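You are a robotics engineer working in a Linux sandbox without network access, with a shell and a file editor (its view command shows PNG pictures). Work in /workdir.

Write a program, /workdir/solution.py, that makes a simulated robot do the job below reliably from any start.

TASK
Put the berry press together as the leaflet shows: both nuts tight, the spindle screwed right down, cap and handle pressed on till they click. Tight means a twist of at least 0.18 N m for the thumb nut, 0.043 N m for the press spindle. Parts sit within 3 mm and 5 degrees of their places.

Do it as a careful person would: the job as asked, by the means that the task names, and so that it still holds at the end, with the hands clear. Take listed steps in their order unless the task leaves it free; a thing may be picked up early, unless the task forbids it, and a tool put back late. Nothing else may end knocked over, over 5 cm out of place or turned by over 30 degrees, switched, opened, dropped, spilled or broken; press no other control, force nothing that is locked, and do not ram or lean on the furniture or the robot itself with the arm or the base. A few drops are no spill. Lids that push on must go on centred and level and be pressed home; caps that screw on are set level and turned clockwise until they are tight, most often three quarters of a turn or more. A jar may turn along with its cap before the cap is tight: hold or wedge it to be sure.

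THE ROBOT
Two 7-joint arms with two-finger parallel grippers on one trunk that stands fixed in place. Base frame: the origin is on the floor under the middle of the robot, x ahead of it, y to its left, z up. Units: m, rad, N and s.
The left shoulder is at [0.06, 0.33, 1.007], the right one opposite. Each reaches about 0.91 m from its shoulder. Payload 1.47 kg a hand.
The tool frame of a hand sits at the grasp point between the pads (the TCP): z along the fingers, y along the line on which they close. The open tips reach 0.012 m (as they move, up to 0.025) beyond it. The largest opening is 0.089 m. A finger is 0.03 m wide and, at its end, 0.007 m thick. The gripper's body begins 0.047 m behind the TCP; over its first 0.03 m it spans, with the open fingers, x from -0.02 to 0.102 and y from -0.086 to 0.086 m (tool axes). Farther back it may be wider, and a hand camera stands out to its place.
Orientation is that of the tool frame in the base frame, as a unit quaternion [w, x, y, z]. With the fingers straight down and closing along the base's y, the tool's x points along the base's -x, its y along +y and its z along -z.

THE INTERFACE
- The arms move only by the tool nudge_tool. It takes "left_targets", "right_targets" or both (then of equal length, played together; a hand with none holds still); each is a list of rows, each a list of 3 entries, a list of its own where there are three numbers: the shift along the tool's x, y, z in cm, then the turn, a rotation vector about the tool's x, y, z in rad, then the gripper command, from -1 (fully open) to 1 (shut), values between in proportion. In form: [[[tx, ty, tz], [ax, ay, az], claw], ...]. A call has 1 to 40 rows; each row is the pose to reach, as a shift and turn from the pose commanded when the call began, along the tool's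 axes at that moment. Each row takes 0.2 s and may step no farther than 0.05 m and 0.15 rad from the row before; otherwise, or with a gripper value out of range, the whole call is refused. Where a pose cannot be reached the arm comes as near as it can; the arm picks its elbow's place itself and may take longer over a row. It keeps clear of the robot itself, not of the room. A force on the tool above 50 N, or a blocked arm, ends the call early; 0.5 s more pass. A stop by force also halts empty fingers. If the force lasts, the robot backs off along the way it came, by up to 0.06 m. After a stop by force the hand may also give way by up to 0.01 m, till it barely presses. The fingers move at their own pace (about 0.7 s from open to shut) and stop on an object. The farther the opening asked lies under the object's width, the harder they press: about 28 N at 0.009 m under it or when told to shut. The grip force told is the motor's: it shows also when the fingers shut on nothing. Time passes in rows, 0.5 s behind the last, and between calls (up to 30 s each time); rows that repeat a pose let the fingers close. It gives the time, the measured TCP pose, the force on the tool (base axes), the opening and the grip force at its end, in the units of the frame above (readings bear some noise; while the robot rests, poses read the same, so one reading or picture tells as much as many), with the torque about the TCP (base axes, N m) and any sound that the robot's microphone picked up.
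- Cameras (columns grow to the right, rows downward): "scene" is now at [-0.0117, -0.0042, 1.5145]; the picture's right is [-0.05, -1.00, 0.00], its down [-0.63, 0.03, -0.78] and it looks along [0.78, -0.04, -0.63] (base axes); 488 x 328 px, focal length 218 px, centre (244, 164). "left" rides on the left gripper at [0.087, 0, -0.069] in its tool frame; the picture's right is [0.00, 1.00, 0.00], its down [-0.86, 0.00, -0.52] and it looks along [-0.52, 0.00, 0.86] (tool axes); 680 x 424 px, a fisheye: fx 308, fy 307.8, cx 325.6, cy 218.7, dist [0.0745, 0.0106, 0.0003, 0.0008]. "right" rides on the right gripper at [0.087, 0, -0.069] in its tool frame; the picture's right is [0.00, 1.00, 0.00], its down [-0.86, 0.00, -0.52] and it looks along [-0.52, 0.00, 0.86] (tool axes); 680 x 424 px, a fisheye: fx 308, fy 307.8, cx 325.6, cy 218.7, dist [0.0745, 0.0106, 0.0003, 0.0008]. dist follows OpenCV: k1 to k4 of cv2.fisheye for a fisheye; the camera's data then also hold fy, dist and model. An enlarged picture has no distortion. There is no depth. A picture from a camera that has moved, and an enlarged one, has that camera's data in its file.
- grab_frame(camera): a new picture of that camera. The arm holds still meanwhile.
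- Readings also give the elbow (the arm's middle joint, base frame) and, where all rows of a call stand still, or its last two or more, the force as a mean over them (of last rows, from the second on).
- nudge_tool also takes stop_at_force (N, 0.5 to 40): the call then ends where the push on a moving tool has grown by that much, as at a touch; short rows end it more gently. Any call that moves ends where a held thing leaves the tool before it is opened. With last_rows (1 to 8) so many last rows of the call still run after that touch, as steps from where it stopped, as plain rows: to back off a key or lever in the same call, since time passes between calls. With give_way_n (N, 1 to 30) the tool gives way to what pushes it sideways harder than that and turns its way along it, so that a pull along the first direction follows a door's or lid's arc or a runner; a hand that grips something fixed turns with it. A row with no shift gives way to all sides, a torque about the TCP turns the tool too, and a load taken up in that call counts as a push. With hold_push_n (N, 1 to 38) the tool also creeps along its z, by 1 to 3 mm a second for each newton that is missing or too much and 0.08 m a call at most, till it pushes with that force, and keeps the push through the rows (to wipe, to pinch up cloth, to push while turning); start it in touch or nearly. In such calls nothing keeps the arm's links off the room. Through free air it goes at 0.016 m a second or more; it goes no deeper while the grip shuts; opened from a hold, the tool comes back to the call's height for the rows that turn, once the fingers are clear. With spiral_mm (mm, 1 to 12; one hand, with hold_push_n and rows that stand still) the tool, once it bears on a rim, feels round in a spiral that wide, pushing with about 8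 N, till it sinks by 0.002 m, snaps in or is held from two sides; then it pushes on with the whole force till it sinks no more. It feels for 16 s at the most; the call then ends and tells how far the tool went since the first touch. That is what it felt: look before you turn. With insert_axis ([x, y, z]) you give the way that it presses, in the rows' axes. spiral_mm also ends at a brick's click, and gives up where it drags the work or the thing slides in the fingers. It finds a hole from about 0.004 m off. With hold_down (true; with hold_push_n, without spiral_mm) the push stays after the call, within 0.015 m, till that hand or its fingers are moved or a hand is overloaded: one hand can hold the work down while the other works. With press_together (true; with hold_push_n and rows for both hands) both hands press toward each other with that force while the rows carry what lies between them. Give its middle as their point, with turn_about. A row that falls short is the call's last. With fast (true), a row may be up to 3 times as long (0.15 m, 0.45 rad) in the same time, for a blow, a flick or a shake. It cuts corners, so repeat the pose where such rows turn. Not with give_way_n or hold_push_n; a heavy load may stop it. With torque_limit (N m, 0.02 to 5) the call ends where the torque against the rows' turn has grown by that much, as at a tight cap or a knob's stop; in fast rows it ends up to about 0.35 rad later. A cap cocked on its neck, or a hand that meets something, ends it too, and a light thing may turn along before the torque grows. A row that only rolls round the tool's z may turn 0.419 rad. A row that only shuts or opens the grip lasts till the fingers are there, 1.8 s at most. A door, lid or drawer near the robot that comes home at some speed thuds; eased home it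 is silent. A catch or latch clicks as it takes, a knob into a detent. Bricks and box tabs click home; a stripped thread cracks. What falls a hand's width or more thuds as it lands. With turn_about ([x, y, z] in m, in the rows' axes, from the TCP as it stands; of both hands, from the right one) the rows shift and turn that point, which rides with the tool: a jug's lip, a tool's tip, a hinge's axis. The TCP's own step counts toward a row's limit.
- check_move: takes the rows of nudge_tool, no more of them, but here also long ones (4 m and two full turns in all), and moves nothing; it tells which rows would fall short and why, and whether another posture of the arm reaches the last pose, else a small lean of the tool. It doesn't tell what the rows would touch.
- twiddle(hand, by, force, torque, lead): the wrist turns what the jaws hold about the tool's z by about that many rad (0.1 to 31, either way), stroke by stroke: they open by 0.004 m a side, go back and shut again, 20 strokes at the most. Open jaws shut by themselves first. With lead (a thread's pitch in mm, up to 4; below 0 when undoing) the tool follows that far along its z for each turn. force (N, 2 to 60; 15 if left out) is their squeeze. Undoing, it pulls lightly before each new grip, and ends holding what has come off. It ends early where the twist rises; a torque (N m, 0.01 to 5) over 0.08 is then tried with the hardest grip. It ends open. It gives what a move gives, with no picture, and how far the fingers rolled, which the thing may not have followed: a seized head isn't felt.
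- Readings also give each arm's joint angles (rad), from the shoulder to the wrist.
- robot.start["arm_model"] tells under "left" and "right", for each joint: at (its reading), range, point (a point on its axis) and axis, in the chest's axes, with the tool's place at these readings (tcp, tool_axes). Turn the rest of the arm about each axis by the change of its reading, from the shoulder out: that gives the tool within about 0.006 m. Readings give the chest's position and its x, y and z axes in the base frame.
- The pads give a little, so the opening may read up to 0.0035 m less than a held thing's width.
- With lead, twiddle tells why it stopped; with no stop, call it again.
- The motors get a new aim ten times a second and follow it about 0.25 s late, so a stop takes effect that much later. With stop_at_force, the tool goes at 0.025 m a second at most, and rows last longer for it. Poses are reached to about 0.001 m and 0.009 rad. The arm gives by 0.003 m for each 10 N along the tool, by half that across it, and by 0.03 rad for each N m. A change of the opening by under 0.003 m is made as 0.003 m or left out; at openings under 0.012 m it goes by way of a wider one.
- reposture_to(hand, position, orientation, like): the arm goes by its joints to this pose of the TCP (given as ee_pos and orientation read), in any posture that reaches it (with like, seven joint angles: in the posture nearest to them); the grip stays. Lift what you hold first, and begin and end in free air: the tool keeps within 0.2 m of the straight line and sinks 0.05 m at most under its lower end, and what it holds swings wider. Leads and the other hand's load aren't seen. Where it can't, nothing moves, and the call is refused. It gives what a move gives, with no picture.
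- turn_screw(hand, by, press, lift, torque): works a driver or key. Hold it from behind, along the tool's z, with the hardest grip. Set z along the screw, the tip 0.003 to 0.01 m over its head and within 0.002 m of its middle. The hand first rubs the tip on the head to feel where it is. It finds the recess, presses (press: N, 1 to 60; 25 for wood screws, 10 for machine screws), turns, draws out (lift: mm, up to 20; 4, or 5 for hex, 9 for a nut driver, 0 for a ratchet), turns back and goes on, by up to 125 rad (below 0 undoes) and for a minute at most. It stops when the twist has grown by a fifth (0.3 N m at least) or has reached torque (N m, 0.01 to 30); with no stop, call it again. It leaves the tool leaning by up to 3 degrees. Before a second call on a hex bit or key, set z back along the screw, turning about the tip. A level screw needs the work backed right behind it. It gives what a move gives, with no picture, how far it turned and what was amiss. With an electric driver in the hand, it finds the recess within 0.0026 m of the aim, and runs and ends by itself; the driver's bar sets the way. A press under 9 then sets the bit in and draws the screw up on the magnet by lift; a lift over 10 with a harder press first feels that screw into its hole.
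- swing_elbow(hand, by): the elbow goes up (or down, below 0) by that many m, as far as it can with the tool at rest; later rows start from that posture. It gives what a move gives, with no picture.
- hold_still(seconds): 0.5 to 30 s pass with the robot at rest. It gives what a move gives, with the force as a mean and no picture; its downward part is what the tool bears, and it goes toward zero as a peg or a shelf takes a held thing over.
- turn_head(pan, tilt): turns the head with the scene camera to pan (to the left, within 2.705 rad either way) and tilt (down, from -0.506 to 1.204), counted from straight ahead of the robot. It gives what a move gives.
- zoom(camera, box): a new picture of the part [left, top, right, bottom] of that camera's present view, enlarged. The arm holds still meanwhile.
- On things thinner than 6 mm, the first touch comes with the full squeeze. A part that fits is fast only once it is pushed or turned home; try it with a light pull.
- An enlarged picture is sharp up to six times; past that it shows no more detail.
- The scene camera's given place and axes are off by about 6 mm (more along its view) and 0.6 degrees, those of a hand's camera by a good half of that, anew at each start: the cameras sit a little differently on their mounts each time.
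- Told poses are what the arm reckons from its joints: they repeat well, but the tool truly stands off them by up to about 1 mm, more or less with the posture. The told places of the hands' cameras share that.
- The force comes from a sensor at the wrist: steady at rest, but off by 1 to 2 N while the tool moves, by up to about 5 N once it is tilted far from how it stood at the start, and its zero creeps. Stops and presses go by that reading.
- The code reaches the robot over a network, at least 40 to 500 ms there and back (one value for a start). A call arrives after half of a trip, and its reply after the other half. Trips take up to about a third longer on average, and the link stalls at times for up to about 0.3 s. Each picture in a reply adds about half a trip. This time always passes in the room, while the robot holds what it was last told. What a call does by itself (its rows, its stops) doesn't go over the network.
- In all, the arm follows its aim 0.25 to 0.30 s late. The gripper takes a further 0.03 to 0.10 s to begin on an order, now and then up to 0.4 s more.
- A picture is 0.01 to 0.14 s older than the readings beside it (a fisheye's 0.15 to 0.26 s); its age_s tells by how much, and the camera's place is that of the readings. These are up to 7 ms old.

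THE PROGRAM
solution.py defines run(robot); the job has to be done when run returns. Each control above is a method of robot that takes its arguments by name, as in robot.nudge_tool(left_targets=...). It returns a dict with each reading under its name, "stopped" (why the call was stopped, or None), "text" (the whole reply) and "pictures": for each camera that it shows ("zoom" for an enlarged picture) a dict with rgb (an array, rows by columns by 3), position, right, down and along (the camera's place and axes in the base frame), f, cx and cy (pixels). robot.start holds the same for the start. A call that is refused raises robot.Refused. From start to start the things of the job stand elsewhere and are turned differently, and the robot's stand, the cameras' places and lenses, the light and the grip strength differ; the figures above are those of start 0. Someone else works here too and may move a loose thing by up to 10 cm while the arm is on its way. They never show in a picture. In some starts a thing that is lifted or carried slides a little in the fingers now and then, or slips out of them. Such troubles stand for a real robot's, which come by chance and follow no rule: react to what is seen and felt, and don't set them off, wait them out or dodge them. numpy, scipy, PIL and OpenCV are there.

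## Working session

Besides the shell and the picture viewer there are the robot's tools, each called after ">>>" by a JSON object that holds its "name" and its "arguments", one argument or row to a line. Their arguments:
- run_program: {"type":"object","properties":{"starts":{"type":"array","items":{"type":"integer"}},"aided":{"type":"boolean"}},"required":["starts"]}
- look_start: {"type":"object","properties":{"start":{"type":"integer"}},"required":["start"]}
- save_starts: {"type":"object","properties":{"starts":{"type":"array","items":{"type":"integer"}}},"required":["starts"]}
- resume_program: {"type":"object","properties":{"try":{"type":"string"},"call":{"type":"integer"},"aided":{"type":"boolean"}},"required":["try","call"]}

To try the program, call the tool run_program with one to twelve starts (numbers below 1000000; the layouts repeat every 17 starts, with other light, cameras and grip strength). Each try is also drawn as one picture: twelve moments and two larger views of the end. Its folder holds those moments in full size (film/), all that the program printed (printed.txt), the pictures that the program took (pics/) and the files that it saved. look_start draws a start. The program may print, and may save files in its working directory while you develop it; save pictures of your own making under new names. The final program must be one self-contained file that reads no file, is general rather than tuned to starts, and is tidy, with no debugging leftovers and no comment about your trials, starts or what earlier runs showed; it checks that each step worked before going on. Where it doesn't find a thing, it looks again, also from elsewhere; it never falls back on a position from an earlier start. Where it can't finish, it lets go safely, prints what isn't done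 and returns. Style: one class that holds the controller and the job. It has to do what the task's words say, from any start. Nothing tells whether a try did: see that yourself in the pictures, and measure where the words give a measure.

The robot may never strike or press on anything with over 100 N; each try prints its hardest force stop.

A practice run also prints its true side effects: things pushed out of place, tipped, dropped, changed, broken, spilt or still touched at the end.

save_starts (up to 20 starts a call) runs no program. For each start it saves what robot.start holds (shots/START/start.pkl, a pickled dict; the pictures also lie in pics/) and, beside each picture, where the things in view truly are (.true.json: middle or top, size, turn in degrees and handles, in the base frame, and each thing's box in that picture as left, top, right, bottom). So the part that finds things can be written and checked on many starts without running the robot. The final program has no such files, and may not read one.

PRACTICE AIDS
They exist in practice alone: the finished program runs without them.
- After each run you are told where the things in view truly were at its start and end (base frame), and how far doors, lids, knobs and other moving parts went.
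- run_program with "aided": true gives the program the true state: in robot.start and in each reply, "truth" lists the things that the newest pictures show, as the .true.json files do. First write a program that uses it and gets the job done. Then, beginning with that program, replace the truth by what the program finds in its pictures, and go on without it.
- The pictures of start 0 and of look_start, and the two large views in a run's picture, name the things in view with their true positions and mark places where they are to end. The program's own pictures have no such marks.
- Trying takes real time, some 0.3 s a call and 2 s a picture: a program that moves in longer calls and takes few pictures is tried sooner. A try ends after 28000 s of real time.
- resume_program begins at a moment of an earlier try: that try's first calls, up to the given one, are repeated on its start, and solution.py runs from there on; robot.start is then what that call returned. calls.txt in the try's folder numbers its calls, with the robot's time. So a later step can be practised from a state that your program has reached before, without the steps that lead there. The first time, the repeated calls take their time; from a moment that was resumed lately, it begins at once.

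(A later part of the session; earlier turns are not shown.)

```bash
cd /workdir; cat dev/p7_steps.py dev/harness.py dev/e11.py tools/build.py tools/sl.sh tools/dry.py tools/off.py
```

```text
    # ------------------------------------------------------------ the steps of the leaflet

    def insert(self, name):
        """Fetches a part and lowers it to a free seat, and keeps hold of it; gives that seat's pose."""
        host, seats, depth = SEATS[kind_of(name)]
        for _ in range(4):
            goals = np.vstack([turned(T, SYMMETRY[kind_of(name)]) for T in self.vacant(name, host, seats)])
            goal = self.take(name, goals, True, depth * MM)
            if goal is not None:
                seat = inv(self.things[host]) @ goal
                self.lift(0.04)
                self.lower_into(host, seat, depth * MM)
                return self.things[host] @ seat
            self.stage(name, goals)
        raise RuntimeError(f"no grip on the {name} suits its place")

    def confirm(self, name, seat):
        """Looks whether a part that has been let go sits in its seat."""
        self.things[name] = seat
        view = self.look_at(self.points_of(name), 0.012)
        T, support = self.fit(name, seat, [view], 3 * MM, lift=2 * MM, tilt=0.02)
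        log('CONFIRM', name, rel(inv(seat) @ T), '%.2f' % support)
        if support < 0.25:
            self.lost[name] = self.forget(name)[:3, 3]
            raise RuntimeError(f"the {name} is not in its place")

    def in_place(self, name):
        return self.hosts.get(name) == SEATS[kind_of(name)][0]

    def put_in(self, name):
        if not self.in_place(name):
            seat = self.insert(name)
            self.let_go(SEATS[kind_of(name)][0])
            self.confirm(name, seat)

    def put_stave_in(self):
        """Puts in the nearest of the staves that are left."""
        self.put_in(min(STAVES, key=lambda name: (self.in_place(name), norm(self.things[name][:3, 3] - SHOULDERS["left"]))))

    def touch_top(self, name):
        """Sets the shut fingertips on the middle of a part's top; gives the height of that in the pan."""
        top = self.things[name][:3, 3] + UP * (surface(kind_of(name))[:, 2].max() + fingertip(0))
        hand = min(SHOULDERS, key=lambda hand: max(stretch(hand, upright(top, 0)), 0.98) + 0.001 * (hand != self.hand))
        self.use(hand)
        self.gap[hand], T = 0, upright(top, bearing(hand, top))
        self.travel(moved(T, UP * 0.02))
        self.move(moved(T, UP * 0.009), step=0.01)
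        if not self.feel(moved(T, -UP * 0.012), 3, step=0.002):
            self.lost[name] = self.forget(name)[:3, 3]
            raise RuntimeError(f"the {name} is not in its place")
        return self.tool()[2, 3] - fingertip(0) - self.things["pan"][2, 3]

    def press_on(self, name):
        """Puts a part on and presses it straight down, ever harder, until it clicks."""
        if not self.in_place(name):
            self.sounds = []
            self.put_in(name)
        log('TOP', name, '%.1f' % (1000 * self.touch_top(name)))
        rest, pushed = self.force(), np.zeros(3)
        for _ in range(16):
            force = self.force() - rest
            if force[2] > 41 or "snap" in self.sounds and force[2] > 12:
                break
            step = np.clip(force * 0.5 * MM, -2 * MM, 2 * MM) * [1, 1, 0] - UP * 2.5 * MM
            pushed += step
            self.move(moved(self.tool(), step))
        self.move(moved(self.tool(), -pushed), moved(self.tool(), UP * 0.02 - pushed), step=0.005)
        log('TOP', name, '%.1f' % (1000 * self.touch_top(name)), [sound for sound in self.sounds if sound])
        self.move(moved(self.tool(), UP * 0.02), step=0.01)
        if "snap" not in self.sounds:
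            raise RuntimeError(f"the {name} did not click")

    def screw_on(self, name):
        """Sets a screw on its thread and turns it until it is tight and right down."""
        (host, _, _), (lead, torque, height) = SEATS[kind_of(name)], THREADS[kind_of(name)]
        if not self.in_place(name):
            seat = self.insert(name)
        elif self.take(name, np.array([seat := self.things[name]]), True) is None:
            raise RuntimeError(f"the {name} is out of reach")
        self.things[name], self.hosts[name], self.load = seat, host, None
        for _ in range(6):
            stopped = self.call("twiddle", hand=self.hand, by=25, lead=lead, force=15, torque=torque)["stopped"]
            if stopped:
                break
        self.gap[self.hand] = self.opening()
        self.move(drawn_in(self.hand, backed(self.tool(), 0.05), 0.99), step=0.02)
        self.things[name][2, 3] = self.things["pan"][2, 3] + height * MM
        view = self.look_at(self.points_of(name), 0.012)
        T, support = self.fit(name, self.things[name], [view], 4 * MM, lift=4 * MM, spin=0.5)
        log('CONFIRM', name, rel(inv(self.things[name]) @ T), '%.2f' % support)
        rise = self.touch_top(name) - surface(kind_of(name))[:, 2].max() - height * MM
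        log('RISE', name, '%.1f' % (rise * 1000), stopped)
        self.things[name][2, 3] += rise
        self.move(moved(self.tool(), UP * 0.02), step=0.01)
        if rise > 3 * MM or "twist" not in (stopped or ""):
            raise RuntimeError(f"the {name} is not screwed down tight")

    def get_ready(self):
        views = self.survey()
        self.calibrate("right")
        self.calibrate("left")
        self.refine(views)
        self.lost = {name: self.things["pan"][:3, 3] for name in [*NUTS, *SEATS, "block"]
                     if name not in self.things and name not in ("stave", "nut")}

    def steps(self):
        yield "look over the table", self.get_ready
        yield "bring the pan within reach", self.bring_pan_near
        yield "put the sieve in", functools.partial(self.put_in, "sieve")
        for name in STAVES:
            yield f"put {name} in", self.put_stave_in
        for step, name in ((self.put_in, "hoop"), (self.put_in, "ram"), (self.press_on, "cap"), (self.put_in, "yoke"),
                           (self.screw_on, "nut 1"), (self.screw_on, "nut 2"), (self.screw_on, "spindle"), (self.press_on, "handle")):
            yield f"{step.__name__.replace('_', f' the {name} ')}", functools.partial(step, name)

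    # ------------------------------------------------------------ seeing it through

    def recover(self):
        """After a mishap: gets the hand clear and empty, and finds what is lost."""
        if self.load:
            self.feel(drawn_in(self.hand, moved(self.tool(), UP * 0.03), 0.99), 18)
            self.put_away()
        elif self.tool()[2, 3] < 1.05:
            self.set_fingers(max(self.gap[self.hand], self.opening() + 4 * MM))
            self.feel(drawn_in(self.hand, backed(self.tool(), 0.04), 0.99), 12)

    def persist(self, step):
        """Does a step, and tries again after a mishap; gives whether it got done."""
        for attempt in range(6):
            try:
                if attempt:
                    self.recover()
                for name in list(self.lost):
                    self.look_for(name)
                step()
                return True
            except (RuntimeError, self.robot.Refused) as trouble:
                print(f"Trouble: {trouble}"[:160])
        return False

    def run(self):
        steps = self.steps()
        for words, step in steps:
            if not self.persist(step):
                print("Not done:", ", ".join([words] + [words for words, _ in steps]))
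                self.persist(self.recover)
                break
        else:
            print("The berry press is together.")
        self.persist(self.park)


# ======== development harness
import json, pickle, time, traceback, base64, zlib
np.set_printoptions(precision=4, suppress=True, linewidth=200)
LOG = open('log.txt', 'a')
def log(*a):
    _print(*a, file=LOG, flush=True)
def show(T):
    return '[%.1f %.1f %.1f yaw %.1f tilt %.1f]' % (*(T[:3, 3] * 1000), np.degrees(yaw_of(T)), np.degrees(np.arccos(np.clip(T[2, 2], -1, 1))))
def rel(T):
    return '[%.2f %.2f %.2f | %.2f %.2f %.2f]' % (*(T[:3, 3] * 1000), *np.degrees(turn_of(T)))
COUNT = dict(calls=0, zooms=0)
_call, _picture = BerryPress.call, BerryPress.picture
def call(self, control, **k):
    t = time.time(); r = _call(self, control, **k); COUNT['calls'] += 1
    if control == 'check_move':
        log('  #%d check' % COUNT['calls'], r['text'][:200])
    elif control != 'zoom':
        hs = [h for h in SHOULDERS if h + '_targets' in k or k.get('hand') == h]
        for h in hs or ['right']:
            log('  #%d t=%.0f %s %s n=%d %s pos %s F %s M %s op %.1f q %s%s' % (COUNT['calls'], r.get('t', -1), control, h, len(k.get(h + '_targets', [])), {a: b for a, b in k.items() if 'targets' not in a and a != 'hand'} or '',
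                np.round(np.array(r[h + '_ee_pos']) * 1000, 1).tolist(), r[h + '_ft_force'], r[h + '_torque'], r[h + '_opening'] * 1000, ' '.join('%.1f' % q for q in r[h + '_joint angles']), ' STOP ' + r['stopped'].split('; the commanded')[0].replace('the force on the tool changed by as much as was asked', 'asked').replace('stopped in ', '') if r['stopped'] else ''))
        extra = {a: b for a, b in r.items() if not a.startswith(('left_', 'right_', 'chest', 'head', 'left joints', 'right joints', 'stopped in')) and a not in ('t', 'text', 'stopped', 'pictures', 'truth')}
        if extra: log('     extra', extra)
    return r
def picture(self, box):
    v = _picture(self, box); camera = self.hand; v['id'] = COUNT['zooms']; COUNT['zooms'] += 1
    with open('views.pkl', 'ab') as f: pickle.dump({k: x for k, x in v.items() if k in ('camera', 'f', 'T', 'centre', 'tool', 'fingers', 'load', 'id')}, f)
    log('  #%d picture %d %s f=%.0f' % (COUNT['calls'], v['id'], camera, v['f']))
    return v
BerryPress.call, BerryPress.picture = call, picture
def checkpoint(self, label):
    state = {k: v for k, v in self.__dict__.items() if k not in ('robot', 'reading')}
    state['reading'] = {k: v for k, v in self.reading.items() if k not in ('pictures', 'truth')}
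    pickle.dump((state, dict(COUNT)), open('cp_%d.pkl' % COUNT['calls'], 'wb'))
    log('CHECKPOINT', COUNT['calls'], label, 't=%.0f' % self.reading.get('t', 0), 'cpu %.0f' % time.process_time())
def restore(robot):
    if 'STATE' not in globals():
        return BerryPress(robot)
    b = BerryPress.__new__(BerryPress); state, count = pickle.loads(zlib.decompress(base64.b64decode(STATE)))
    b.__dict__.update(state); b.robot = robot; COUNT.update(count)
    return b
_fit = BerryPress.fit
def traced(name, fmt=None):
    old = getattr(BerryPress, name, None)
    if old is None: return
    def new(self, *a, **k):
        t = time.process_time(); log('>', name, *[x for x in a if isinstance(x, (str, int, float, bool))])
        before = dict(self.things); held = self.load
        try:
            r = old(self, *a, **k)
        except Exception as e:
            log('<', name, 'FAILED', repr(e)); raise
        notes = ['%s %s d %s' % (n, show(T), rel(moved(T @ inv(moved(before[n], -before[n][:3, 3])), -before[n][:3, 3])) if n in before else '') for n, T in self.things.items()
                 if (n not in before or not np.allclose(before[n], T)) and (n not in self.hosts or n in [x for x in a if isinstance(x, str)] or n not in before)]
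        if self.load and (not held or not np.allclose(held[1], self.load[1])): notes.append('held ' + rel(self.load[1]) + (' d ' + rel(inv(held[1]) @ self.load[1]) if held else ''))
        log('<', name, 'cpu %.1f' % (time.process_time() - t), r if isinstance(r, (str, int, float, bool)) else '', '; '.join(notes) if fmt != 'quiet' else '')
        return r
    setattr(BerryPress, name, new)
for _n in 'survey calibrate refine locate check_load take let_go pull_pan stage lower_into look_for put_away recover'.split(): traced(_n)
def fit(self, name, *a, **k):
    T, s = _fit(self, name, *a, **k)
    if getattr(self, 'verbose', False): log('    fit', name, show(T), '%.2f' % s)
    return T, s
BerryPress.fit = fit
_print = print
def print(*a):
    _print(*a); log('PRINT', *a)
def run(robot):
    b = restore(robot); b.verbose = False
    done = getattr(b, 'done', 0)
    try:
        for k, (words, step) in enumerate(b.steps()):
            if k < done: continue
            log('=====', words)
            ok = b.persist(step)
            if not ok:
                print('GAVE UP at', words); break
            b.done = k + 1; checkpoint(b, words)
        else: print('ALL DONE')
        b.lost = {}; b.persist(b.park)
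    except Exception:
        print(traceback.format_exc()[-600:]); log(traceback.format_exc())
    print('t %.0f calls %d cpu %.0f' % (b.reading['t'], COUNT['calls'], time.process_time()))
import sys,glob,base64,zlib
src=''.join(open(p).read() for p in sorted(glob.glob('/workdir/dev/p[0-9]*.py')))
if sys.argv[1]=='final':
    src+='\n\ndef run(robot):\n    BerryPress(robot).run()\n'
else:
    src+=open('/workdir/dev/harness.py').read()
    if len(sys.argv)>2: src+='STATE = %r\n'%base64.b64encode(zlib.compress(open(f'/workdir/runs/{sys.argv[2]}/cp_{sys.argv[3]}.pkl','rb').read())).decode()
    src+=open('/workdir/dev/'+sys.argv[1]+'.py').read()
compile(src,'solution.py','exec'); open('/workdir/solution.py','w').write(src); print(len(src.splitlines()),'lines')
#!/bin/bash
# short log: sl.sh RUN FROM_PATTERN NLINES [all]
awk -v p="$2" '$0~p{f=1} f' /workdir/runs/$1/log.txt | grep -v "^> \| check \|^< check_load\|^< lower_into\|^< recover" | sed 's/ M \[[^]]*\]//; s/ q [-0-9. ]*/ /; s/nudge_tool //; s/cpu [0-9.]* //; s/stop_at_force/sf/' | ( [ -n "$4" ] && cat || grep -v "^  #[0-9]* t=[0-9]* [lr][a-z]* n=[0-9]*  pos" ) | cut -c1-190 | head -$3
from off import *
import traceback
class Dry(BerryPress):
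    def __init__(s,n):
        super().__init__(Fake(n)); s.__dict__.update(pickle.load(open(f'/workdir/v/world{n}.pkl','rb'))); s.hand='left'; s.notes=[]; s.worst=1
        for k,T in list(s.things.items()):
            if k not in s.hosts: s.note(k,resting(kind_of(k),T,s.table) if k!='pan' else flat(*T[:2,3],s.table,yaw_of(T)))
        for h in SHOULDERS: s.hand=h; s.setp(upright(SHOULDERS[h]*[1,1.4,1]+[0.36,0,0.09],0.0))
    def setp(s,T):
        x,y,z,w=Rotation.from_matrix(T[:3,:3]).as_quat(); s.reading[s.hand+'_ee_pos']=T[:3,3].copy(); s.reading[s.hand+'_orientation']=[w,x,y,z]
        q=list(s.reading[s.hand+'_joint angles']); q[6]=0; s.reading[s.hand+'_joint angles']=q
    def play(s,poses,**o):
        s.setp(poses[-1]); s.reading[s.hand+'_opening']=s.gap[s.hand] or getattr(s,'w',0)
    def travel(s,goal):
        mv=s.move
        def move(*ways,**k):
            cl=s.cloud(); op=s.opening() if s.load else max(s.opening(),s.gap[s.hand]); R=s.route(ways,0.02,0.2,0)
            c=[s.clearance(s.hand,T,op,cl,s.carried()) for T in R]
            if min(c)<min(0.002,c[0]-0.001): s.notes.append('TIGHT%.0f@%d/%d'%(min(c)*1000,np.argmin(c),len(c)))
            mv(*ways,**k)
        s.move=move; super().travel(goal); del s.move
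    def grip(s,name,grip,width):
        s.w=width; T=s.things[name]@grip; super().grip(name,grip,width); s.notes.append('%s%s%.0f'%(name.replace('stave ','s').replace(' ','')+':',s.hand[0],np.degrees(np.arccos(min(1,-T[2,2])))))
    def locate(s,name,reach=0): return True
    def check_load(s): pass
    def confirm(s,name,seat): s.things[name]=seat
    def reaches(s,hand,ways): s.use(hand); return True
    def lower_into(s,host,seat,depth):
        T=s.things[host]@seat@inv(s.load[1]); s.travel(drawn_in(s.hand,moved(T,UP*(depth+0.018)),0.99)); s.move(T)
    def press_on(s,n): s.put_in(n)
    def screw_on(s,n):
        s.put_in(n); s.things[n][2,3]=s.things['pan'][2,3]+THREADS[kind_of(n)][2]*MM
    def pull_pan(s,hand,grip,shift): s.notes.append('pull %s %s'%(hand[0],(shift[:2]*1000).round())); s.note('pan',moved(s.things['pan'],shift))
    def get_ready(s): pass
if __name__=='__main__':
  for n in map(int,sys.argv[1:]):
    b=Dry(n); t=time.time()
    try:
        for words,step in b.steps(): step()
    except Exception as e:
        b.notes.append('FAIL '+words+' '+(repr(e) if isinstance(e,RuntimeError) else traceback.format_exc()))
    print(n,'t%.0f'%(time.time()-t),'short %.0f'%(1000*b.shortfall(b.things['pan'])),' '.join(x for x in b.notes if not (x[0]=='s' and x[1].isdigit() and x.endswith('l0'))),flush=True)
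# offline access to the program
import sys,time,json; sys.path.insert(0,'/workdir/tools')
from lv import *
log=lambda *a:None
PARTS=sorted(glob.glob('/workdir/dev/p[0-9]*.py'))
exec(compile(''.join(open(p).read() for p in PARTS),'/tmp/prog.py','exec')); open('/tmp/prog.py','w').write(''.join(open(p).read() for p in PARTS))
def show(T): return '[%.1f %.1f %.1f yaw %.1f tilt %.1f]' % (*(T[:3, 3] * 1000), np.degrees(yaw_of(T)), np.degrees(np.arccos(np.clip(T[2, 2], -1, 1))))
def rel(T): return '[%.2f %.2f %.2f | %.2f %.2f %.2f]' % (*(T[:3, 3] * 1000), *np.degrees(turn_of(T)))
def truth(s):
    th={}
    for f in glob.glob(f'/workdir/shots/{s%17}/pics/*.true.json'):
        for t in json.load(open(f))['things']: th[(t['name'],*t['centre'][:2])]=t
    out=[]
    for t in th.values():
        k=t['name'].split()[-1]; T=flat(*t['centre'][:2],0.74,np.radians(t['yaw']))
        if k=='pan': T=T@at(0,13.5)
        if k=='stave': T=T@at(0,0,6,90)
        if k!='spindle': out.append((k,T))
    return out
class Fake:
    Refused=ValueError
    def __init__(s,n=0): s.start=pickle.load(open(f'/workdir/shots/{n%17}/start.pkl','rb'))
def lviews(D,ids=None):
    V=views(D,ids)
    for v in V:
        if 'fingers' not in v: v['fingers']=placed(finger_solids(v['opening']),inv(MOUNT)) if 'opening' in v else []
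        v.setdefault('load',[])
    return V
def overlay(b,v,name,T,gain=1.6,size=500,pad=25,without=()):
    s=outline(MODELS[kind_of(name)],inv(v['T'])@T,v,b.covers(v,name,*without)); im=(255*(v['rgb']/255.)**(1/gain)).astype(np.uint8)
    if len(s['index'])<4: return cv2.resize(im,(size,size))
    off,st=find_edges(v,s,3.0); px=s['pixels']; lo=np.maximum(px.min(0)-pad,0).astype(int); hi=np.minimum(px.max(0)+pad,680).astype(int)
    im=im[lo[1]:hi[1],lo[0]:hi[0]]; k=size/max(im.shape[:2]); im=cv2.resize(im,None,fx=k,fy=k,interpolation=cv2.INTER_CUBIC)
    for p,o,t in zip((px-lo+0.5)*k-0.5,off,st): cv2.circle(im,(int(p[0]*8),int(p[1]*8)),9,(0,255,255) if abs(o)<1.5 and t>0.4 else (255,0,255),-1,cv2.LINE_AA,3)
    return im
def state(run,cp):
    st,_=pickle.load(open(f'/workdir/runs/{run}/cp_{cp}.pkl','rb')); b=BerryPress(Fake(0)); b.__dict__.update(st); return b
```

```bash
cd /workdir; ls runs/020 runs/020/*/ | head -80; cat tools/lv.py
```

```text
import pickle,glob,cv2,numpy as np,sys,os
np.set_printoptions(precision=4,suppress=True,linewidth=200)
def views(D,ids=None):
    V=[];f=open(D+'/views.pkl','rb')
    while True:
        try: V.append(pickle.load(f))
        except EOFError: break
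    fs=sorted(glob.glob(D+'/pics/*zoom.png'),key=lambda s:int(os.path.basename(s).split('_')[0])); fs=fs[len(fs)-len(V):]
    out=[]
    for v,p in zip(V,fs):
        if ids is not None and v['id'] not in ids: continue
        v['file']=p; v['rgb']=cv2.imread(p)[...,::-1].copy(); v['soft']=cv2.GaussianBlur(v['rgb'].astype(np.float32),(0,0),0.8); out.append(v)
    return out
def sheet(name,ims,cols,scale=1.0):
    ims=[cv2.resize(i,None,fx=scale,fy=scale,interpolation=cv2.INTER_AREA if scale<1 else cv2.INTER_CUBIC) for i in ims]
    h=max(i.shape[0] for i in ims);w=max(i.shape[1] for i in ims);M=np.zeros((h*((len(ims)+cols-1)//cols),w*cols,3),np.uint8)
    for k,i in enumerate(ims): M[k//cols*h:k//cols*h+i.shape[0],k%cols*w:k%cols*w+i.shape[1]]=i
    cv2.imwrite(name,M[...,::-1])
if __name__=='__main__':
    ids=[int(a) for a in sys.argv[4:]]; V={v['id']:v for v in views(sys.argv[1],ids)}
    sheet('/workdir/v/a.png',[V[i]['rgb'] for i in ids],int(sys.argv[2]),float(sys.argv[3]))ls: cannot access 'runs/020': No such file or directory
ls: cannot access 'runs/020/*/': No such file or directory
```

```bash
cd /workdir; ls runs; ls runs/020*35* | head -50
```

```text
002_start1
003_start1
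004_start1
005_start2
006_start16
007_start16
008_start16
010_start1
010_start4
011_start22
011_start24
011_start25
011_start26
011_start28
011_start31
011_start33
011_start34
012_start0
013_start0
014_start0
015_start0
016_start0
017_start0
018_start18
018_start19
018_start20
018_start21
018_start23
018_start27
018_start29
018_start30
018_start32
019_start35
019_start38
019_start48
019_start63
020_start35
020_start38
020_start48
020_start63
calls.txt
cp_107.pkl
cp_122.pkl
cp_156.pkl
cp_171.pkl
cp_214.pkl
cp_229.pkl
cp_244.pkl
cp_34.pkl
cp_341.pkl
cp_372.pkl
cp_387.pkl
cp_408.pkl
cp_429.pkl
cp_45.pkl
cp_61.pkl
cp_610.pkl
cp_638.pkl
cp_77.pkl
cp_92.pkl
film
film.png
log.txt
pics
printed.txt
solution.py
views.pkl
```

```bash
cd /workdir; tools/sl.sh 020_start35 "===== put stave 3" 175 | cut -c1-170
```

```text
===== put stave 3 in
  #95 picture 26 left f=1354
    locate stave 2 0.92
< locate True stave 2 [670.6 220.6 747.0 yaw -161.7 tilt 0.4] d [0.77 -1.35 -0.21 | -0.07 -0.25 0.20]
  #97 t=199 left n=7 {'sf': 5} pos [670.9, 221.2, 848.8] F [0.0, 0.2, 0.1] op 17.9 
< take  held [-0.02 -0.00 102.10 | -127.28 -127.28 -0.00]
  #99 t=203 left n=9 {'sf': 18} pos [671.1, 221.7, 889.3] F [0.0, 0.3, -0.2] op 10.1 
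  #101 picture 27 left f=767
    load 0 [-0.17 -0.25 0.27 | -0.29 0.32 -0.10] 0.72
    load 0.05 [-0.13 -0.22 0.40 | -0.23 -1.03 -0.09] 0.84
    load 0.12 [-1.92 -0.12 1.78 | -0.15 -0.17 -0.07] 0.87
  #102 picture 28 left f=158
    locate pan 0.86
< locate True pan [574.2 -9.9 740.1 yaw -80.9 tilt 0.1] d [0.26 -0.53 0.50 | 0.24 -0.08 -0.00]
  #104 t=212 left n=19 {'sf': 4} pos [620.8, 18.9, 895.4] F [-0.1, 0.3, 0.4] op 10.1 STOP row 16 (left hand): asked
OFF stave 2 True [-0.59 0.19 0.98 | 0.01 0.03 0.22]
< let_go  stave 2 [621.4 18.9 792.9 yaw -148.2 tilt 0.2] d 
  #107 picture 29 left f=1321
CONFIRM stave 2 [0.08 0.95 -0.61 | 0.48 -0.15 0.42] 0.87
CHECKPOINT 107 put stave 3 in t=215 cpu 21
===== put stave 4 in
  #110 picture 30 left f=1365
    locate stave 8 0.89
< locate True stave 8 [695.6 338.4 746.5 yaw -161.2 tilt 0.2] d [1.06 -1.37 0.01 | 0.11 -0.24 0.65]
  #112 t=222 left n=6 {'sf': 5} pos [696.2, 338.8, 848.8] F [-0.1, 0.1, 0.1] op 17.9 
< take  held [0.04 -0.00 102.70 | -127.28 -127.28 -0.00]
  #114 t=226 left n=9 {'sf': 18} pos [696.0, 338.4, 889.4] F [-0.2, 0.2, -0.4] op 10.1 
  #116 picture 31 left f=772
    load 0 [0.01 -0.33 -0.07 | 0.17 0.14 -0.14] 0.49
    load 0.05 [-0.01 -0.31 -0.08 | 0.26 0.69 -0.19] 0.59
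    load 0.12 [0.81 -0.24 1.57 | 0.66 -0.37 0.05] 0.75
  #117 picture 32 left f=309
    locate pan 0.87
< locate True pan [574.2 -8.8 739.9 yaw -80.9 tilt 0.0] d [0.01 1.16 -0.20 | 0.03 0.13 0.05]
  #119 t=237 left n=19 {'sf': 4} pos [545.3, 37.9, 899.4] F [-0.3, 0.4, 0.5] op 10.1 STOP row 15 (left hand): asked
OFF stave 8 True [-0.28 0.89 3.48 | 0.05 0.04 0.14]
< let_go  stave 8 [546.1 38.6 795.1 yaw -58.3 tilt 0.1] d 
  #122 picture 33 left f=1347
CONFIRM stave 8 [-0.51 0.26 -0.02 | 0.00 0.13 0.38] 0.91
CHECKPOINT 122 put stave 4 in t=240 cpu 21
===== put stave 5 in
  #125 picture 34 left f=1374
    locate stave 1 0.91
< locate True stave 1 [686.4 171.3 747.2 yaw -161.6 tilt 0.3] d [0.36 -1.16 -0.17 | 0.01 -0.36 0.27]
  #127 t=249 left n=7 {'sf': 5} pos [686.6, 171.5, 848.8] F [0.1, 0.4, 0.3] op 17.9 
< take  held [-0.27 -0.00 101.53 | -127.28 -127.28 -0.00]
  #129 t=253 left n=9 {'sf': 18} pos [686.6, 171.4, 889.0] F [-0.2, 0.2, -0.5] op 10.1 
  #131 picture 35 left f=766
    load 0 [0.18 -0.26 0.07 | 0.10 0.37 -0.06] 0.66
    load 0.05 [0.08 -0.26 0.07 | 0.10 0.46 -0.05] 0.66
    load 0.12 [1.23 -0.26 1.07 | 0.12 -0.67 -0.10] 0.74
  #132 picture 36 left f=325
    locate pan 0.86
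< locate True pan [573.6 -9.3 739.8 yaw -80.8 tilt 0.2] d [-0.60 -0.50 -0.09 | -0.04 0.21 0.12]
  #134 t=262 left n=18 {'sf': 4} pos [521.0, 3.0, 898.1] F [0.1, 0.1, 0.5] op 10.1 STOP row 14 (left hand): asked
OFF stave 1 True [0.18 -0.11 4.84 | -0.10 -0.20 0.20]
  #135 t=264 left n=9 {'sf': 8} pos [521.4, 2.8, 898.1] F [-0.2, 0.2, 0.5] op 10.1 STOP row 4 (left hand): asked
OFF stave 1 True [-0.25 -0.01 4.84 | -0.10 -0.20 0.20]
  #136 t=266 left n=7 {'sf': 18} pos [520.9, 3.0, 929.4] F [0.0, 0.3, -0.2] op 10.1 
  #138 picture 37 left f=766
    load 0 [0.20 -0.28 0.06 | -0.19 0.43 -0.10] 0.57
    load 0.05 [0.04 -0.28 0.03 | -0.19 0.58 -0.10] 0.59
    load 0.12 [1.45 -0.16 0.74 | -0.10 -0.65 -0.10] 0.71
  #139 picture 38 left f=324
    locate pan 0.90
< locate True pan [573.8 -9.3 740.0 yaw -80.8 tilt 0.2] d [0.22 -0.06 0.18 | 0.01 -0.01 0.02]
  #141 t=273 left n=18 {'sf': 4} pos [520.9, 4.6, 898.3] F [-0.3, -0.3, 0.5] op 10.1 STOP row 14 (left hand): asked
OFF stave 1 True [0.37 0.49 4.15 | 0.21 -0.04 0.29]
  #142 t=274 left n=9 {'sf': 8} pos [520.8, 4.2, 898.3] F [-0.2, -1.1, 0.2] op 10.1 STOP row 5 (left hand): asked
OFF stave 1 True [0.28 0.45 4.14 | -0.04 0.01 0.13]
  #143 t=292 left n=3 {'hold_push_n': 7, 'spiral_mm': 3, 'insert_axis': [-0.011562172920763607, -0.001505501678944571, 0.9999320225005524]} pos [522.6, 4.3, 897.8] F [-5.
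     extra {'the left tool went since the first touch': [0.0019, 0.0003, -0.0004]}
  #144 t=293 left n=8 {'sf': 5} pos [523.1, 4.1, 897.7] F [-1.2, -0.2, 0.9] op 10.1 STOP row 4 (left hand): asked
OFF stave 1 True [-1.56 0.22 3.55 | 0.07 -0.22 -0.13]
  #145 t=295 left n=7 {'sf': 18} pos [523.5, 4.2, 930.3] F [-0.1, 0.2, -0.1] op 10.1 
  #147 picture 39 left f=772
    load 0 [-0.18 0.01 -0.16 | -0.71 0.20 0.00] 0.70
    load 0.05 [-0.17 0.05 -0.15 | -0.37 0.21 0.02] 0.61
    load 0.12 [-2.37 0.08 2.82 | -0.79 0.98 0.03] 0.73
  #148 picture 40 left f=328
    locate pan 0.91
< locate True pan [573.7 -9.2 739.8 yaw -80.7 tilt 0.2] d [-0.12 0.14 -0.19 | 0.02 -0.01 0.01]
  #150 t=302 left n=18 {'sf': 4} pos [521.3, 3.9, 897.7] F [-0.6, -0.4, 1.1] op 10.1 STOP row 14 (left hand): asked
OFF stave 1 True [-0.43 0.71 3.74 | -0.02 0.01 0.27]
  #151 t=303 left n=8 {'sf': 8} pos [521.1, 3.9, 897.6] F [-0.3, -0.3, 0.6] op 10.1 STOP row 5 (left hand): asked
OFF stave 1 True [-0.36 0.59 3.64 | -0.11 0.08 0.27]
  #152 t=321 left n=3 {'hold_push_n': 7, 'spiral_mm': 4, 'insert_axis': [-0.009996019992039893, -0.0002780005560010391, 0.9999499998999998]} pos [518.5, 1.7, 896.8] F [1.
     extra {'the left tool went since the first touch': [-0.0025, -0.0025, -0.001]}
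  #153 t=322 left n=7 {'sf': 5} pos [520.0, 1.9, 896.5] F [-0.3, 0.2, 0.6] op 10.1 STOP row 4 (left hand): asked
OFF stave 1 True [0.01 2.48 2.53 | -0.30 0.23 -1.60]
< let_go  stave 1 [520.0 1.0 794.2 yaw 165.2 tilt 0.3] d 
  #156 picture 41 left f=1314
CONFIRM stave 1 [-0.04 0.90 0.18 | 0.09 0.29 -1.35] 0.91
CHECKPOINT 156 put stave 5 in t=325 cpu 22
===== put stave 6 in
  #159 picture 42 left f=1369
    locate stave 7 0.94
< locate True stave 7 [711.7 288.6 746.5 yaw 18.5 tilt 0.3] d [0.87 -1.65 -0.08 | 0.03 -0.27 0.40]
  #161 t=333 left n=7 {'sf': 5} pos [712.3, 289.9, 847.7] F [0.1, 0.2, 0.4] op 17.9 
< take  held [0.66 -0.00 101.47 | -127.28 127.28 0.00]
  #163 t=337 left n=9 {'sf': 18} pos [712.6, 289.2, 888.6] F [-0.1, -0.1, 0.1] op 10.1 
  #165 picture 43 left f=760
    load 0 [0.13 -0.30 0.06 | 0.06 0.01 -0.06] 0.71
    load 0.05 [-0.29 -0.30 0.19 | -0.21 -0.93 -0.16] 0.77
    load 0.12 [-0.94 -0.27 0.96 | -0.26 -0.70 -0.14] 0.87
  #166 picture 44 left f=346
    locate pan 0.93
< locate True pan [573.8 -9.3 739.7 yaw -80.9 tilt 0.2] d [0.08 -0.08 -0.13 | -0.17 -0.34 -0.14]
  #168 t=348 left n=18 {'sf': 4} pos [602.7, -55.8, 894.1] F [0.0, 0.3, 0.8] op 10.1 STOP row 16 (left hand): asked
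OFF stave 7 True [-0.34 0.04 0.07 | 0.15 0.10 0.09]
< let_go  stave 7 [602.6 -56.1 791.7 yaw 121.7 tilt 0.3] d 
  #171 picture 45 left f=1303
CONFIRM stave 7 [-0.11 -0.97 0.09 | -0.33 -0.21 0.31] 0.91
CHECKPOINT 171 put stave 6 in t=351 cpu 22
===== put stave 7 in
  #174 picture 46 left f=1374
    locate stave 6 0.89
< locate True stave 6 [727.3 239.1 746.6 yaw 18.3 tilt 0.3] d [0.29 -1.68 -0.09 | 0.01 -0.18 0.19]
  #176 t=359 left n=6 {'sf': 5} pos [727.6, 240.0, 848.8] F [0.0, -0.2, 0.4] op 17.9 
< take  held [0.22 -0.00 102.05 | -127.28 127.28 0.00]
  #178 t=363 left n=9 {'sf': 18} pos [726.9, 239.8, 888.9] F [-0.1, 0.1, 0.0] op 10.1 
  #180 picture 47 left f=764
    load 0 [-0.07 -0.27 0.07 | -0.06 -0.11 -0.07] 0.47
    load 0.05 [-0.03 -0.27 0.06 | -0.06 -0.15 -0.06] 0.48
    load 0.12 [-0.52 -0.27 2.18 | -0.18 -0.39 -0.05] 0.61
    load 0.16 [1.20 -0.34 1.79 | 0.44 -20.91 -0.01] 0.41
    load 0.16 [-0.04 -0.28 -2.89 | -0.23 -9.64 -0.08] 0.50
    load 0.16 [0.84 -0.19 0.09 | -0.10 12.26 -0.07] 0.43
    load 0.16 [0.02 -0.10 -1.57 | -0.15 20.99 -0.02] 0.44
    load 0.16 [0.34 -0.32 4.53 | 0.50 -21.22 -0.01] 0.51
    load 0.16 [-0.03 -0.22 4.53 | -0.14 -12.09 -0.16] 0.43
    load 0.16 [1.36 -0.38 1.62 | 0.32 2.92 -0.10] 0.67
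    load 0.16 [0.37 -0.24 7.04 | -0.07 10.96 -0.04] 0.45
    load 0.16 [-1.64 -0.22 6.50 | -0.02 18.94 -0.08] 0.21
  #181 picture 48 left f=311
    locate pan 0.89
< locate True pan [574.2 -9.2 739.4 yaw -80.7 tilt 0.3] d [0.35 0.05 -0.24 | -0.02 -0.12 0.23]
  #183 t=374 left n=19 {'sf': 4} pos [626.2, -22.5, 916.9] F [0.0, 0.0, 0.8] op 10.1 STOP row 6 (left hand): asked
OFF stave 6 True [0.22 0.64 21.75 | -0.10 0.14 -0.06]
  #184 t=376 left n=17 {'sf': 8} pos [627.1, -22.4, 916.8] F [-0.3, 0.1, 0.9] op 10.1 STOP row 5 (left hand): asked
OFF stave 6 True [-0.63 0.34 21.65 | -0.10 0.14 -0.06]
  #185 t=377 left n=3 {'sf': 18} pos [626.9, -22.5, 930.4] F [-0.1, 0.1, 0.1] op 10.1 
  #187 picture 49 left f=758
    load 0 [-0.13 -0.10 -0.05 | 0.03 -0.05 -0.07] 0.59
    load 0.05 [-0.16 -0.13 -0.04 | 0.16 -0.12 -0.08] 0.57
    load 0.12 [-0.48 -0.07 0.27 | 0.00 -0.25 -0.04] 0.58
  #188 picture 50 left f=158
    locate pan 0.82
< locate True pan [574.1 -9.3 740.1 yaw -80.7 tilt 0.3] d [-0.08 -0.09 0.63 | 0.02 0.04 -0.04]
  #190 t=382 left n=18 {'sf': 4} pos [626.9, -22.2, 916.6] F [0.0, 0.0, 0.3] op 10.1 STOP row 6 (left hand): asked
OFF stave 6 True [-0.78 0.88 20.86 | 0.37 0.40 -0.02]
  #191 t=384 left n=17 {'sf': 8} pos [627.2, -22.7, 916.7] F [-0.1, -0.4, 0.6] op 10.1 STOP row 5 (left hand): asked
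OFF stave 6 True [-1.09 0.42 20.96 | -0.11 0.34 -0.02]
  #192 t=401 left n=3 {'hold_push_n': 7, 'spiral_mm': 3, 'insert_axis': [0.05081194080608968, -0.01589973643806326, 0.9985816666916726]} pos [629.1, -22.0, 915.4] F [-3.1
     extra {'the left tool went since the first touch': [0.0015, 0.0008, -0.0013]}
  #193 t=402 left n=16 {'sf': 5} pos [629.7, -20.7, 915.2] F [-1.9, 0.5, 1.3] op 10.1 STOP row 4 (left hand): asked
OFF stave 6 True [-2.23 -1.71 19.46 | 0.11 -0.11 -0.36]
  #194 t=404 left n=4 {'sf': 18} pos [630.2, -20.0, 931.2] F [-0.3, -0.1, 0.2] op 10.1 
  #196 picture 51 left f=758
    load 0 [-0.26 -0.12 -0.21 | -0.12 0.19 -0.05] 0.47
    load 0.05 [-0.23 -0.14 -0.23 | -0.04 0.20 -0.05] 0.47
    load 0.12 [0.69 -0.06 -1.73 | 0.05 -0.57 -0.02] 0.57
    load 0.16 [0.43 -0.07 0.72 | 0.70 -22.33 0.05] 0.60
    load 0.16 [0.09 -0.10 0.22 | -0.10 -11.15 -0.09] 0.57
    load 0.16 [0.64 0.01 -0.09 | 0.10 12.35 -0.00] 0.41
    load 0.16 [-1.84 0.17 -1.02 | -0.01 19.49 0.08] 0.35
    load 0.16 [-0.22 -0.14 4.46 | 0.70 -23.95 0.07] 0.48
    load 0.16 [-0.58 -0.15 3.69 | 0.05 -9.00 -0.08] 0.47
    load 0.16 [-1.69 -0.10 5.40 | -0.03 4.70 -0.03] 0.47
    load 0.16 [-0.06 -0.11 6.77 | 0.12 13.98 -0.04] 0.44
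    load 0.16 [1.52 0.02 8.56 | -0.18 20.70 0.01] 0.44
  #197 picture 52 left f=158
    locate pan 0.84
< locate True pan [574.1 -9.7 740.0 yaw -80.6 tilt 0.2] d [-0.01 -0.39 -0.05 | -0.01 0.09 0.06]
  #199 t=409 left n=19 {'sf': 4} pos [627.5, -22.0, 915.4] F [0.1, -0.1, 0.6] op 10.1 STOP row 7 (left hand): asked
```

```bash
cd /workdir; python3 tools/lv.py runs/020_start35 4 0.6 27 31 35 39 47 49 51 48; tools/sl.sh 020_start35 "#199 t=409" 150 | cut -c1-170 | grep -v "load 0.16"
```

```text
  #199 t=409 left n=19 {'sf': 4} pos [627.5, -22.0, 915.4] F [0.1, -0.1, 0.6] op 10.1 STOP row 7 (left hand): asked
OFF stave 6 True [0.08 0.10 19.78 | 0.25 -0.19 0.15]
  #200 t=411 left n=16 {'sf': 8} pos [627.6, -21.9, 915.3] F [-0.1, 0.0, 1.0] op 10.1 STOP row 5 (left hand): asked
OFF stave 6 True [0.00 -0.02 19.69 | 0.25 -0.19 0.15]
  #201 t=428 left n=3 {'hold_push_n': 7, 'spiral_mm': 4, 'insert_axis': [0.05771901672038941, -0.0051917738960483815, 0.99831936803442]} pos [628.5, -25.2, 914.7] F [-0.4
     extra {'the left tool went since the first touch': [0.0013, -0.0035, -0.0006]}
  #202 t=430 left n=15 {'sf': 5} pos [628.2, -25.7, 914.7] F [0.4, 1.4, 0.9] op 10.1 STOP row 4 (left hand): asked
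OFF stave 6 True [-1.79 2.17 19.08 | -0.50 -0.01 -0.74]
  #203 t=431 left n=4 {'sf': 18} pos [627.6, -25.9, 931.7] F [0.1, 0.0, 0.0] op 10.1 
  #205 picture 53 left f=758
    load 0 [-0.01 0.08 0.02 | -0.01 -0.12 -0.01] 0.41
    load 0.05 [-0.22 0.11 -0.18 | 0.09 2.16 -0.02] 0.39
    load 0.12 [-1.11 -0.03 -1.07 | 0.04 -1.69 -0.06] 0.66
  #206 picture 54 left f=158
    locate pan 0.83
< locate True pan [573.6 -9.4 740.3 yaw -80.4 tilt 0.2] d [-0.42 0.29 0.27 | -0.01 0.11 0.22]
  #208 t=437 left n=18 {'sf': 4} pos [627.0, -21.6, 914.4] F [0.0, -0.1, 0.6] op 10.1 STOP row 6 (left hand): asked
OFF stave 6 True [-0.52 0.41 19.68 | -0.02 0.38 0.15]
  #209 t=438 left n=16 {'sf': 8} pos [627.5, -21.5, 914.5] F [-0.3, 0.3, 1.0] op 10.1 STOP row 5 (left hand): asked
OFF stave 6 True [-0.57 0.39 19.78 | 0.09 0.15 -0.01]
  #210 t=449 left n=3 {'hold_push_n': 7, 'spiral_mm': 5, 'insert_axis': [0.02588570297330649, -0.010082326333828658, 0.9996140640653651]} pos [628.4, -16.7, 897.8] F [0.0
     extra {'the left tool went since the first touch': [0.0011, 0.0048, -0.0169]}
  #211 t=450 left n=8 {'sf': 5} pos [628.6, -16.8, 897.5] F [-0.3, -0.7, 0.0] op 10.1 STOP row 4 (left hand): asked
OFF stave 6 True [-0.23 -5.04 2.80 | -0.22 -0.04 -0.75]
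< let_go  stave 6 [628.4 -16.6 794.8 yaw 166.3 tilt 0.1] d 
  #214 picture 55 left f=1295
CONFIRM stave 6 [-0.19 -0.44 0.37 | -0.27 -0.28 -0.77] 0.93
CHECKPOINT 214 put stave 7 in t=453 cpu 24
===== put stave 8 in
  #217 picture 56 left f=1370
    locate stave 5 0.93
< locate True stave 5 [743.2 189.5 746.6 yaw -161.5 tilt 0.3] d [-0.05 -1.71 -0.26 | -0.06 -0.27 0.38]
  #219 t=462 left n=7 {'sf': 5} pos [743.6, 189.7, 848.5] F [0.0, 0.0, 0.6] op 17.9 
< take  held [-0.35 -0.00 102.00 | -127.28 -127.28 -0.00]
  #221 t=465 left n=9 {'sf': 18} pos [743.7, 189.5, 888.1] F [-0.3, -0.1, 0.0] op 10.1 
  #223 picture 57 left f=767
    load 0 [-0.42 -0.30 -0.23 | 0.28 -0.18 -0.06] 0.63
    load 0.05 [-0.51 -0.28 -0.24 | 0.29 -0.47 -0.05] 0.75
    load 0.12 [-2.56 -0.19 2.42 | 0.39 0.25 0.05] 0.87
  #224 picture 58 left f=328
    locate pan 0.81
< locate True pan [573.1 -9.0 740.0 yaw -81.1 tilt 0.3] d [-0.52 0.41 -0.28 | -0.10 0.21 -0.71]
  #226 t=479 left n=18 {'sf': 4} pos [525.8, -34.6, 894.8] F [-0.2, 0.0, 0.5] op 10.1 STOP row 17 (left hand): asked
OFF stave 5 True [-0.22 -0.74 -1.62 | -0.07 0.21 -0.26]
< let_go  stave 5 [526.7 -38.0 790.4 yaw 31.1 tilt 0.6] d 
  #229 picture 59 left f=1288
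CONFIRM stave 5 [-0.00 0.34 0.12 | -0.08 -0.35 0.34] 0.93
CHECKPOINT 229 put stave 8 in t=482 cpu 24
===== put the hoop in
  #232 picture 60 left f=746
    locate hoop 0.87
< locate True hoop [508.5 203.9 739.7 yaw -15.1 tilt 0.1] d [1.24 1.55 -1.51 | 0.11 0.03 -0.15]
  #234 t=492 left n=6 {'sf': 5} pos [523.9, 259.0, 785.2] F [0.1, 0.1, 0.6] op 14.8 
< take  held [-0.51 47.69 55.07 | -169.69 -0.00 -0.00]
  #236 t=496 left n=9 {'sf': 18} pos [523.9, 259.3, 825.3] F [-0.2, 0.0, -0.5] op 5.3 
  #238 picture 61 left f=453
    load 0 [0.57 0.20 -0.36 | 0.04 0.14 -1.20] 0.94
    load 0.05 [0.55 0.18 -0.37 | 0.04 0.15 -1.22] 0.94
    load 0.12 [1.71 0.13 -0.53 | 0.10 -0.04 -0.04] 0.93
  #239 picture 62 left f=338
    locate pan 0.79
< locate True pan [574.5 -9.7 739.9 yaw -80.8 tilt 0.1] d [1.34 -0.70 -0.08 | 0.28 -0.25 0.30]
  #241 t=506 left n=15 {'sf': 4} pos [594.7, 43.0, 918.4] F [-0.5, 0.2, 1.1] op 5.3 STOP row 13 (left hand): asked
OFF hoop True [-0.39 -0.27 -0.72 | 0.01 0.14 -0.14]
< let_go  hoop [573.9 -9.8 872.7 yaw -21.0 tilt 0.1] d 
  #244 picture 63 left f=711
CONFIRM hoop [0.85 -0.82 -0.26 | 0.00 0.24 0.00] 0.92
CHECKPOINT 244 put the hoop in t=509 cpu 25
===== put the ram in
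  #247 picture 64 left f=1048
    locate ram 0.08
  #249 picture 65 left f=386
  #250 picture 66 left f=1028
    spot ram ['0.78', '0.00'] [540.0 557.8 737.7 yaw -0.0 tilt 0.1]
< look_for  ram [540.0 557.8 737.7 yaw -0.0 tilt 0.1] d [11.41 90.27 -2.82 | 0.08 -0.50 -15.11]
< locate False ram [540.0 557.8 737.7 yaw -0.0 tilt 0.1] d [11.41 90.27 -2.82 | 0.08 -0.50 -15.11]
< take FAILED RuntimeError('the ram has been moved')
PRINT Trouble: the ram has been moved
  #253 picture 67 left f=1043
    locate ram 0.58
< locate True ram [541.0 557.5 738.9 yaw 29.5 tilt 0.7] d [1.03 -0.31 1.24 | 0.18 -0.52 -0.54]
  #255 t=525 left n=6 {'sf': 5} pos [539.9, 557.6, 839.3] F [-0.7, 0.3, 0.5] op 41.2 
< take  held [-0.34 -0.00 100.49 | -180.00 -0.00 -0.00]
  #257 t=529 left n=9 {'sf': 18} pos [540.0, 556.8, 879.4] F [-0.3, 0.2, -1.0] op 31.9 
     extra {'heard': 'thud'}
PRINT Trouble: the ram slipped out of the fingers
  #260 picture 68 left f=386
  #261 picture 69 left f=1017
    spot ram ['0.86', '0.00'] [699.1 486.9 787.0 yaw 22.8 tilt 111.0]
< look_for  ram [699.1 486.9 787.0 yaw 22.8 tilt 111.0] d 
< take  
< take  
  #264 picture 70 left f=651
    locate ram 0.59
< locate True ram [698.9 484.7 787.3 yaw 22.8 tilt 110.8] d [-0.12 -2.21 0.29 | 0.04 -0.10 -0.02]
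  #266 t=546 left n=6 {'sf': 5} pos [772.3, 515.6, 768.1] F [0.0, 0.0, 0.6] op 41.7 
< take  held [-75.68 0.00 -31.37 | -90.00 0.00 -155.88]
  #268 t=551 left n=9 {'sf': 18} pos [773.2, 515.8, 807.9] F [-0.3, 0.1, -1.2] op 31.1 
  #270 picture 71 left f=582
    load 0 [-0.46 -0.11 -0.61 | -0.04 -0.10 0.04] 0.65
    load 0.05 [-0.46 -0.08 -0.64 | -0.02 -0.43 0.02] 0.67
    load 0.12 [0.38 -0.14 -1.68 | 0.01 -0.52 -0.04] 0.74
  #272 t=558 left n=12 {'sf': 3} pos [529.9, 175.0, 768.9] F [-0.2, 0.1, -0.6] op 31.1 STOP row 9 (left hand): asked
< let_go  ram [450.1 175.0 787.3 yaw -0.4 tilt 110.5] d 
< stage  ram [450.1 175.0 790.5 yaw 0.0 tilt 110.5] d [-248.98 -311.90 3.50 | 0.09 -0.45 -22.83]
< take  
< take  
  #277 picture 72 left f=682
    locate ram 0.77
< locate True ram [451.4 178.5 790.1 yaw -1.3 tilt 111.2] d [1.36 3.51 -0.46 | 0.01 0.69 -1.35]
  #279 t=567 left n=6 {'sf': 5} pos [533.8, 176.2, 770.4] F [-0.2, 0.1, 0.8] op 42.3 
< take  held [-82.49 0.00 -17.96 | -103.24 0.00 -147.45]
  #281 t=571 left n=9 {'sf': 18} pos [533.8, 176.6, 810.9] F [0.0, -0.1, -0.8] op 31.6 
  #283 picture 73 left f=630
    load 0 [-0.47 -0.17 -0.00 | 0.04 -0.57 -0.17] 0.76
    load 0.05 [-0.52 -0.17 0.03 | 0.04 -0.66 -0.17] 0.76
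    load 0.12 [-0.74 -0.15 0.28 | 0.04 -0.68 -0.15] 0.76
  #285 t=576 left n=11 {'sf': 3} pos [532.2, 175.6, 770.7] F [0.1, -0.1, 0.7] op 31.6 STOP row 8 (left hand): asked
< let_go  ram [449.9 175.1 789.3 yaw 0.3 tilt 110.5] d 
< stage  ram [449.9 175.1 790.5 yaw 0.0 tilt 110.5] d [-0.22 0.11 0.00 | 0.00 0.00 0.00]
< take  
< take  
  #290 picture 74 left f=685
    locate ram 0.73
< locate True ram [450.3 173.0 790.0 yaw 1.3 tilt 111.2] d [0.42 -2.06 -0.59 | -0.01 0.70 1.32]
  #292 t=585 left n=6 {'sf': 5} pos [532.9, 175.2, 770.2] F [-0.3, 0.0, 0.5] op 42.3 
< take  held [-82.85 0.00 -17.92 | -103.24 0.00 -147.45]
  #294 t=588 left n=9 {'sf': 18} pos [533.1, 175.0, 810.3] F [-0.2, -0.1, -0.9] op 31.6 
  #296 picture 75 left f=632
    load 0 [-0.47 -0.16 -0.03 | 0.06 -0.65 -0.23] 0.74
    load 0.05 [-0.59 -0.17 0.03 | 0.06 -0.90 -0.22] 0.73
    load 0.12 [-0.88 -0.14 0.35 | 0.06 -0.94 -0.21] 0.73
  #298 t=594 left n=12 {'sf': 3} pos [533.0, 175.2, 770.2] F [0.1, 0.3, 1.5] op 31.6 STOP row 9 (left hand): asked
< let_go  ram [450.3 175.1 788.6 yaw -0.0 tilt 110.3] d 
< stage  ram [450.3 175.1 790.5 yaw 0.0 tilt 110.5] d [0.40 -0.03 0.00 | 0.00 0.00 0.00]
< take  
< take  
  #303 picture 76 left f=682
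    locate ram 0.25
  #305 picture 77 left f=386
  #306 picture 78 left f=1022
```

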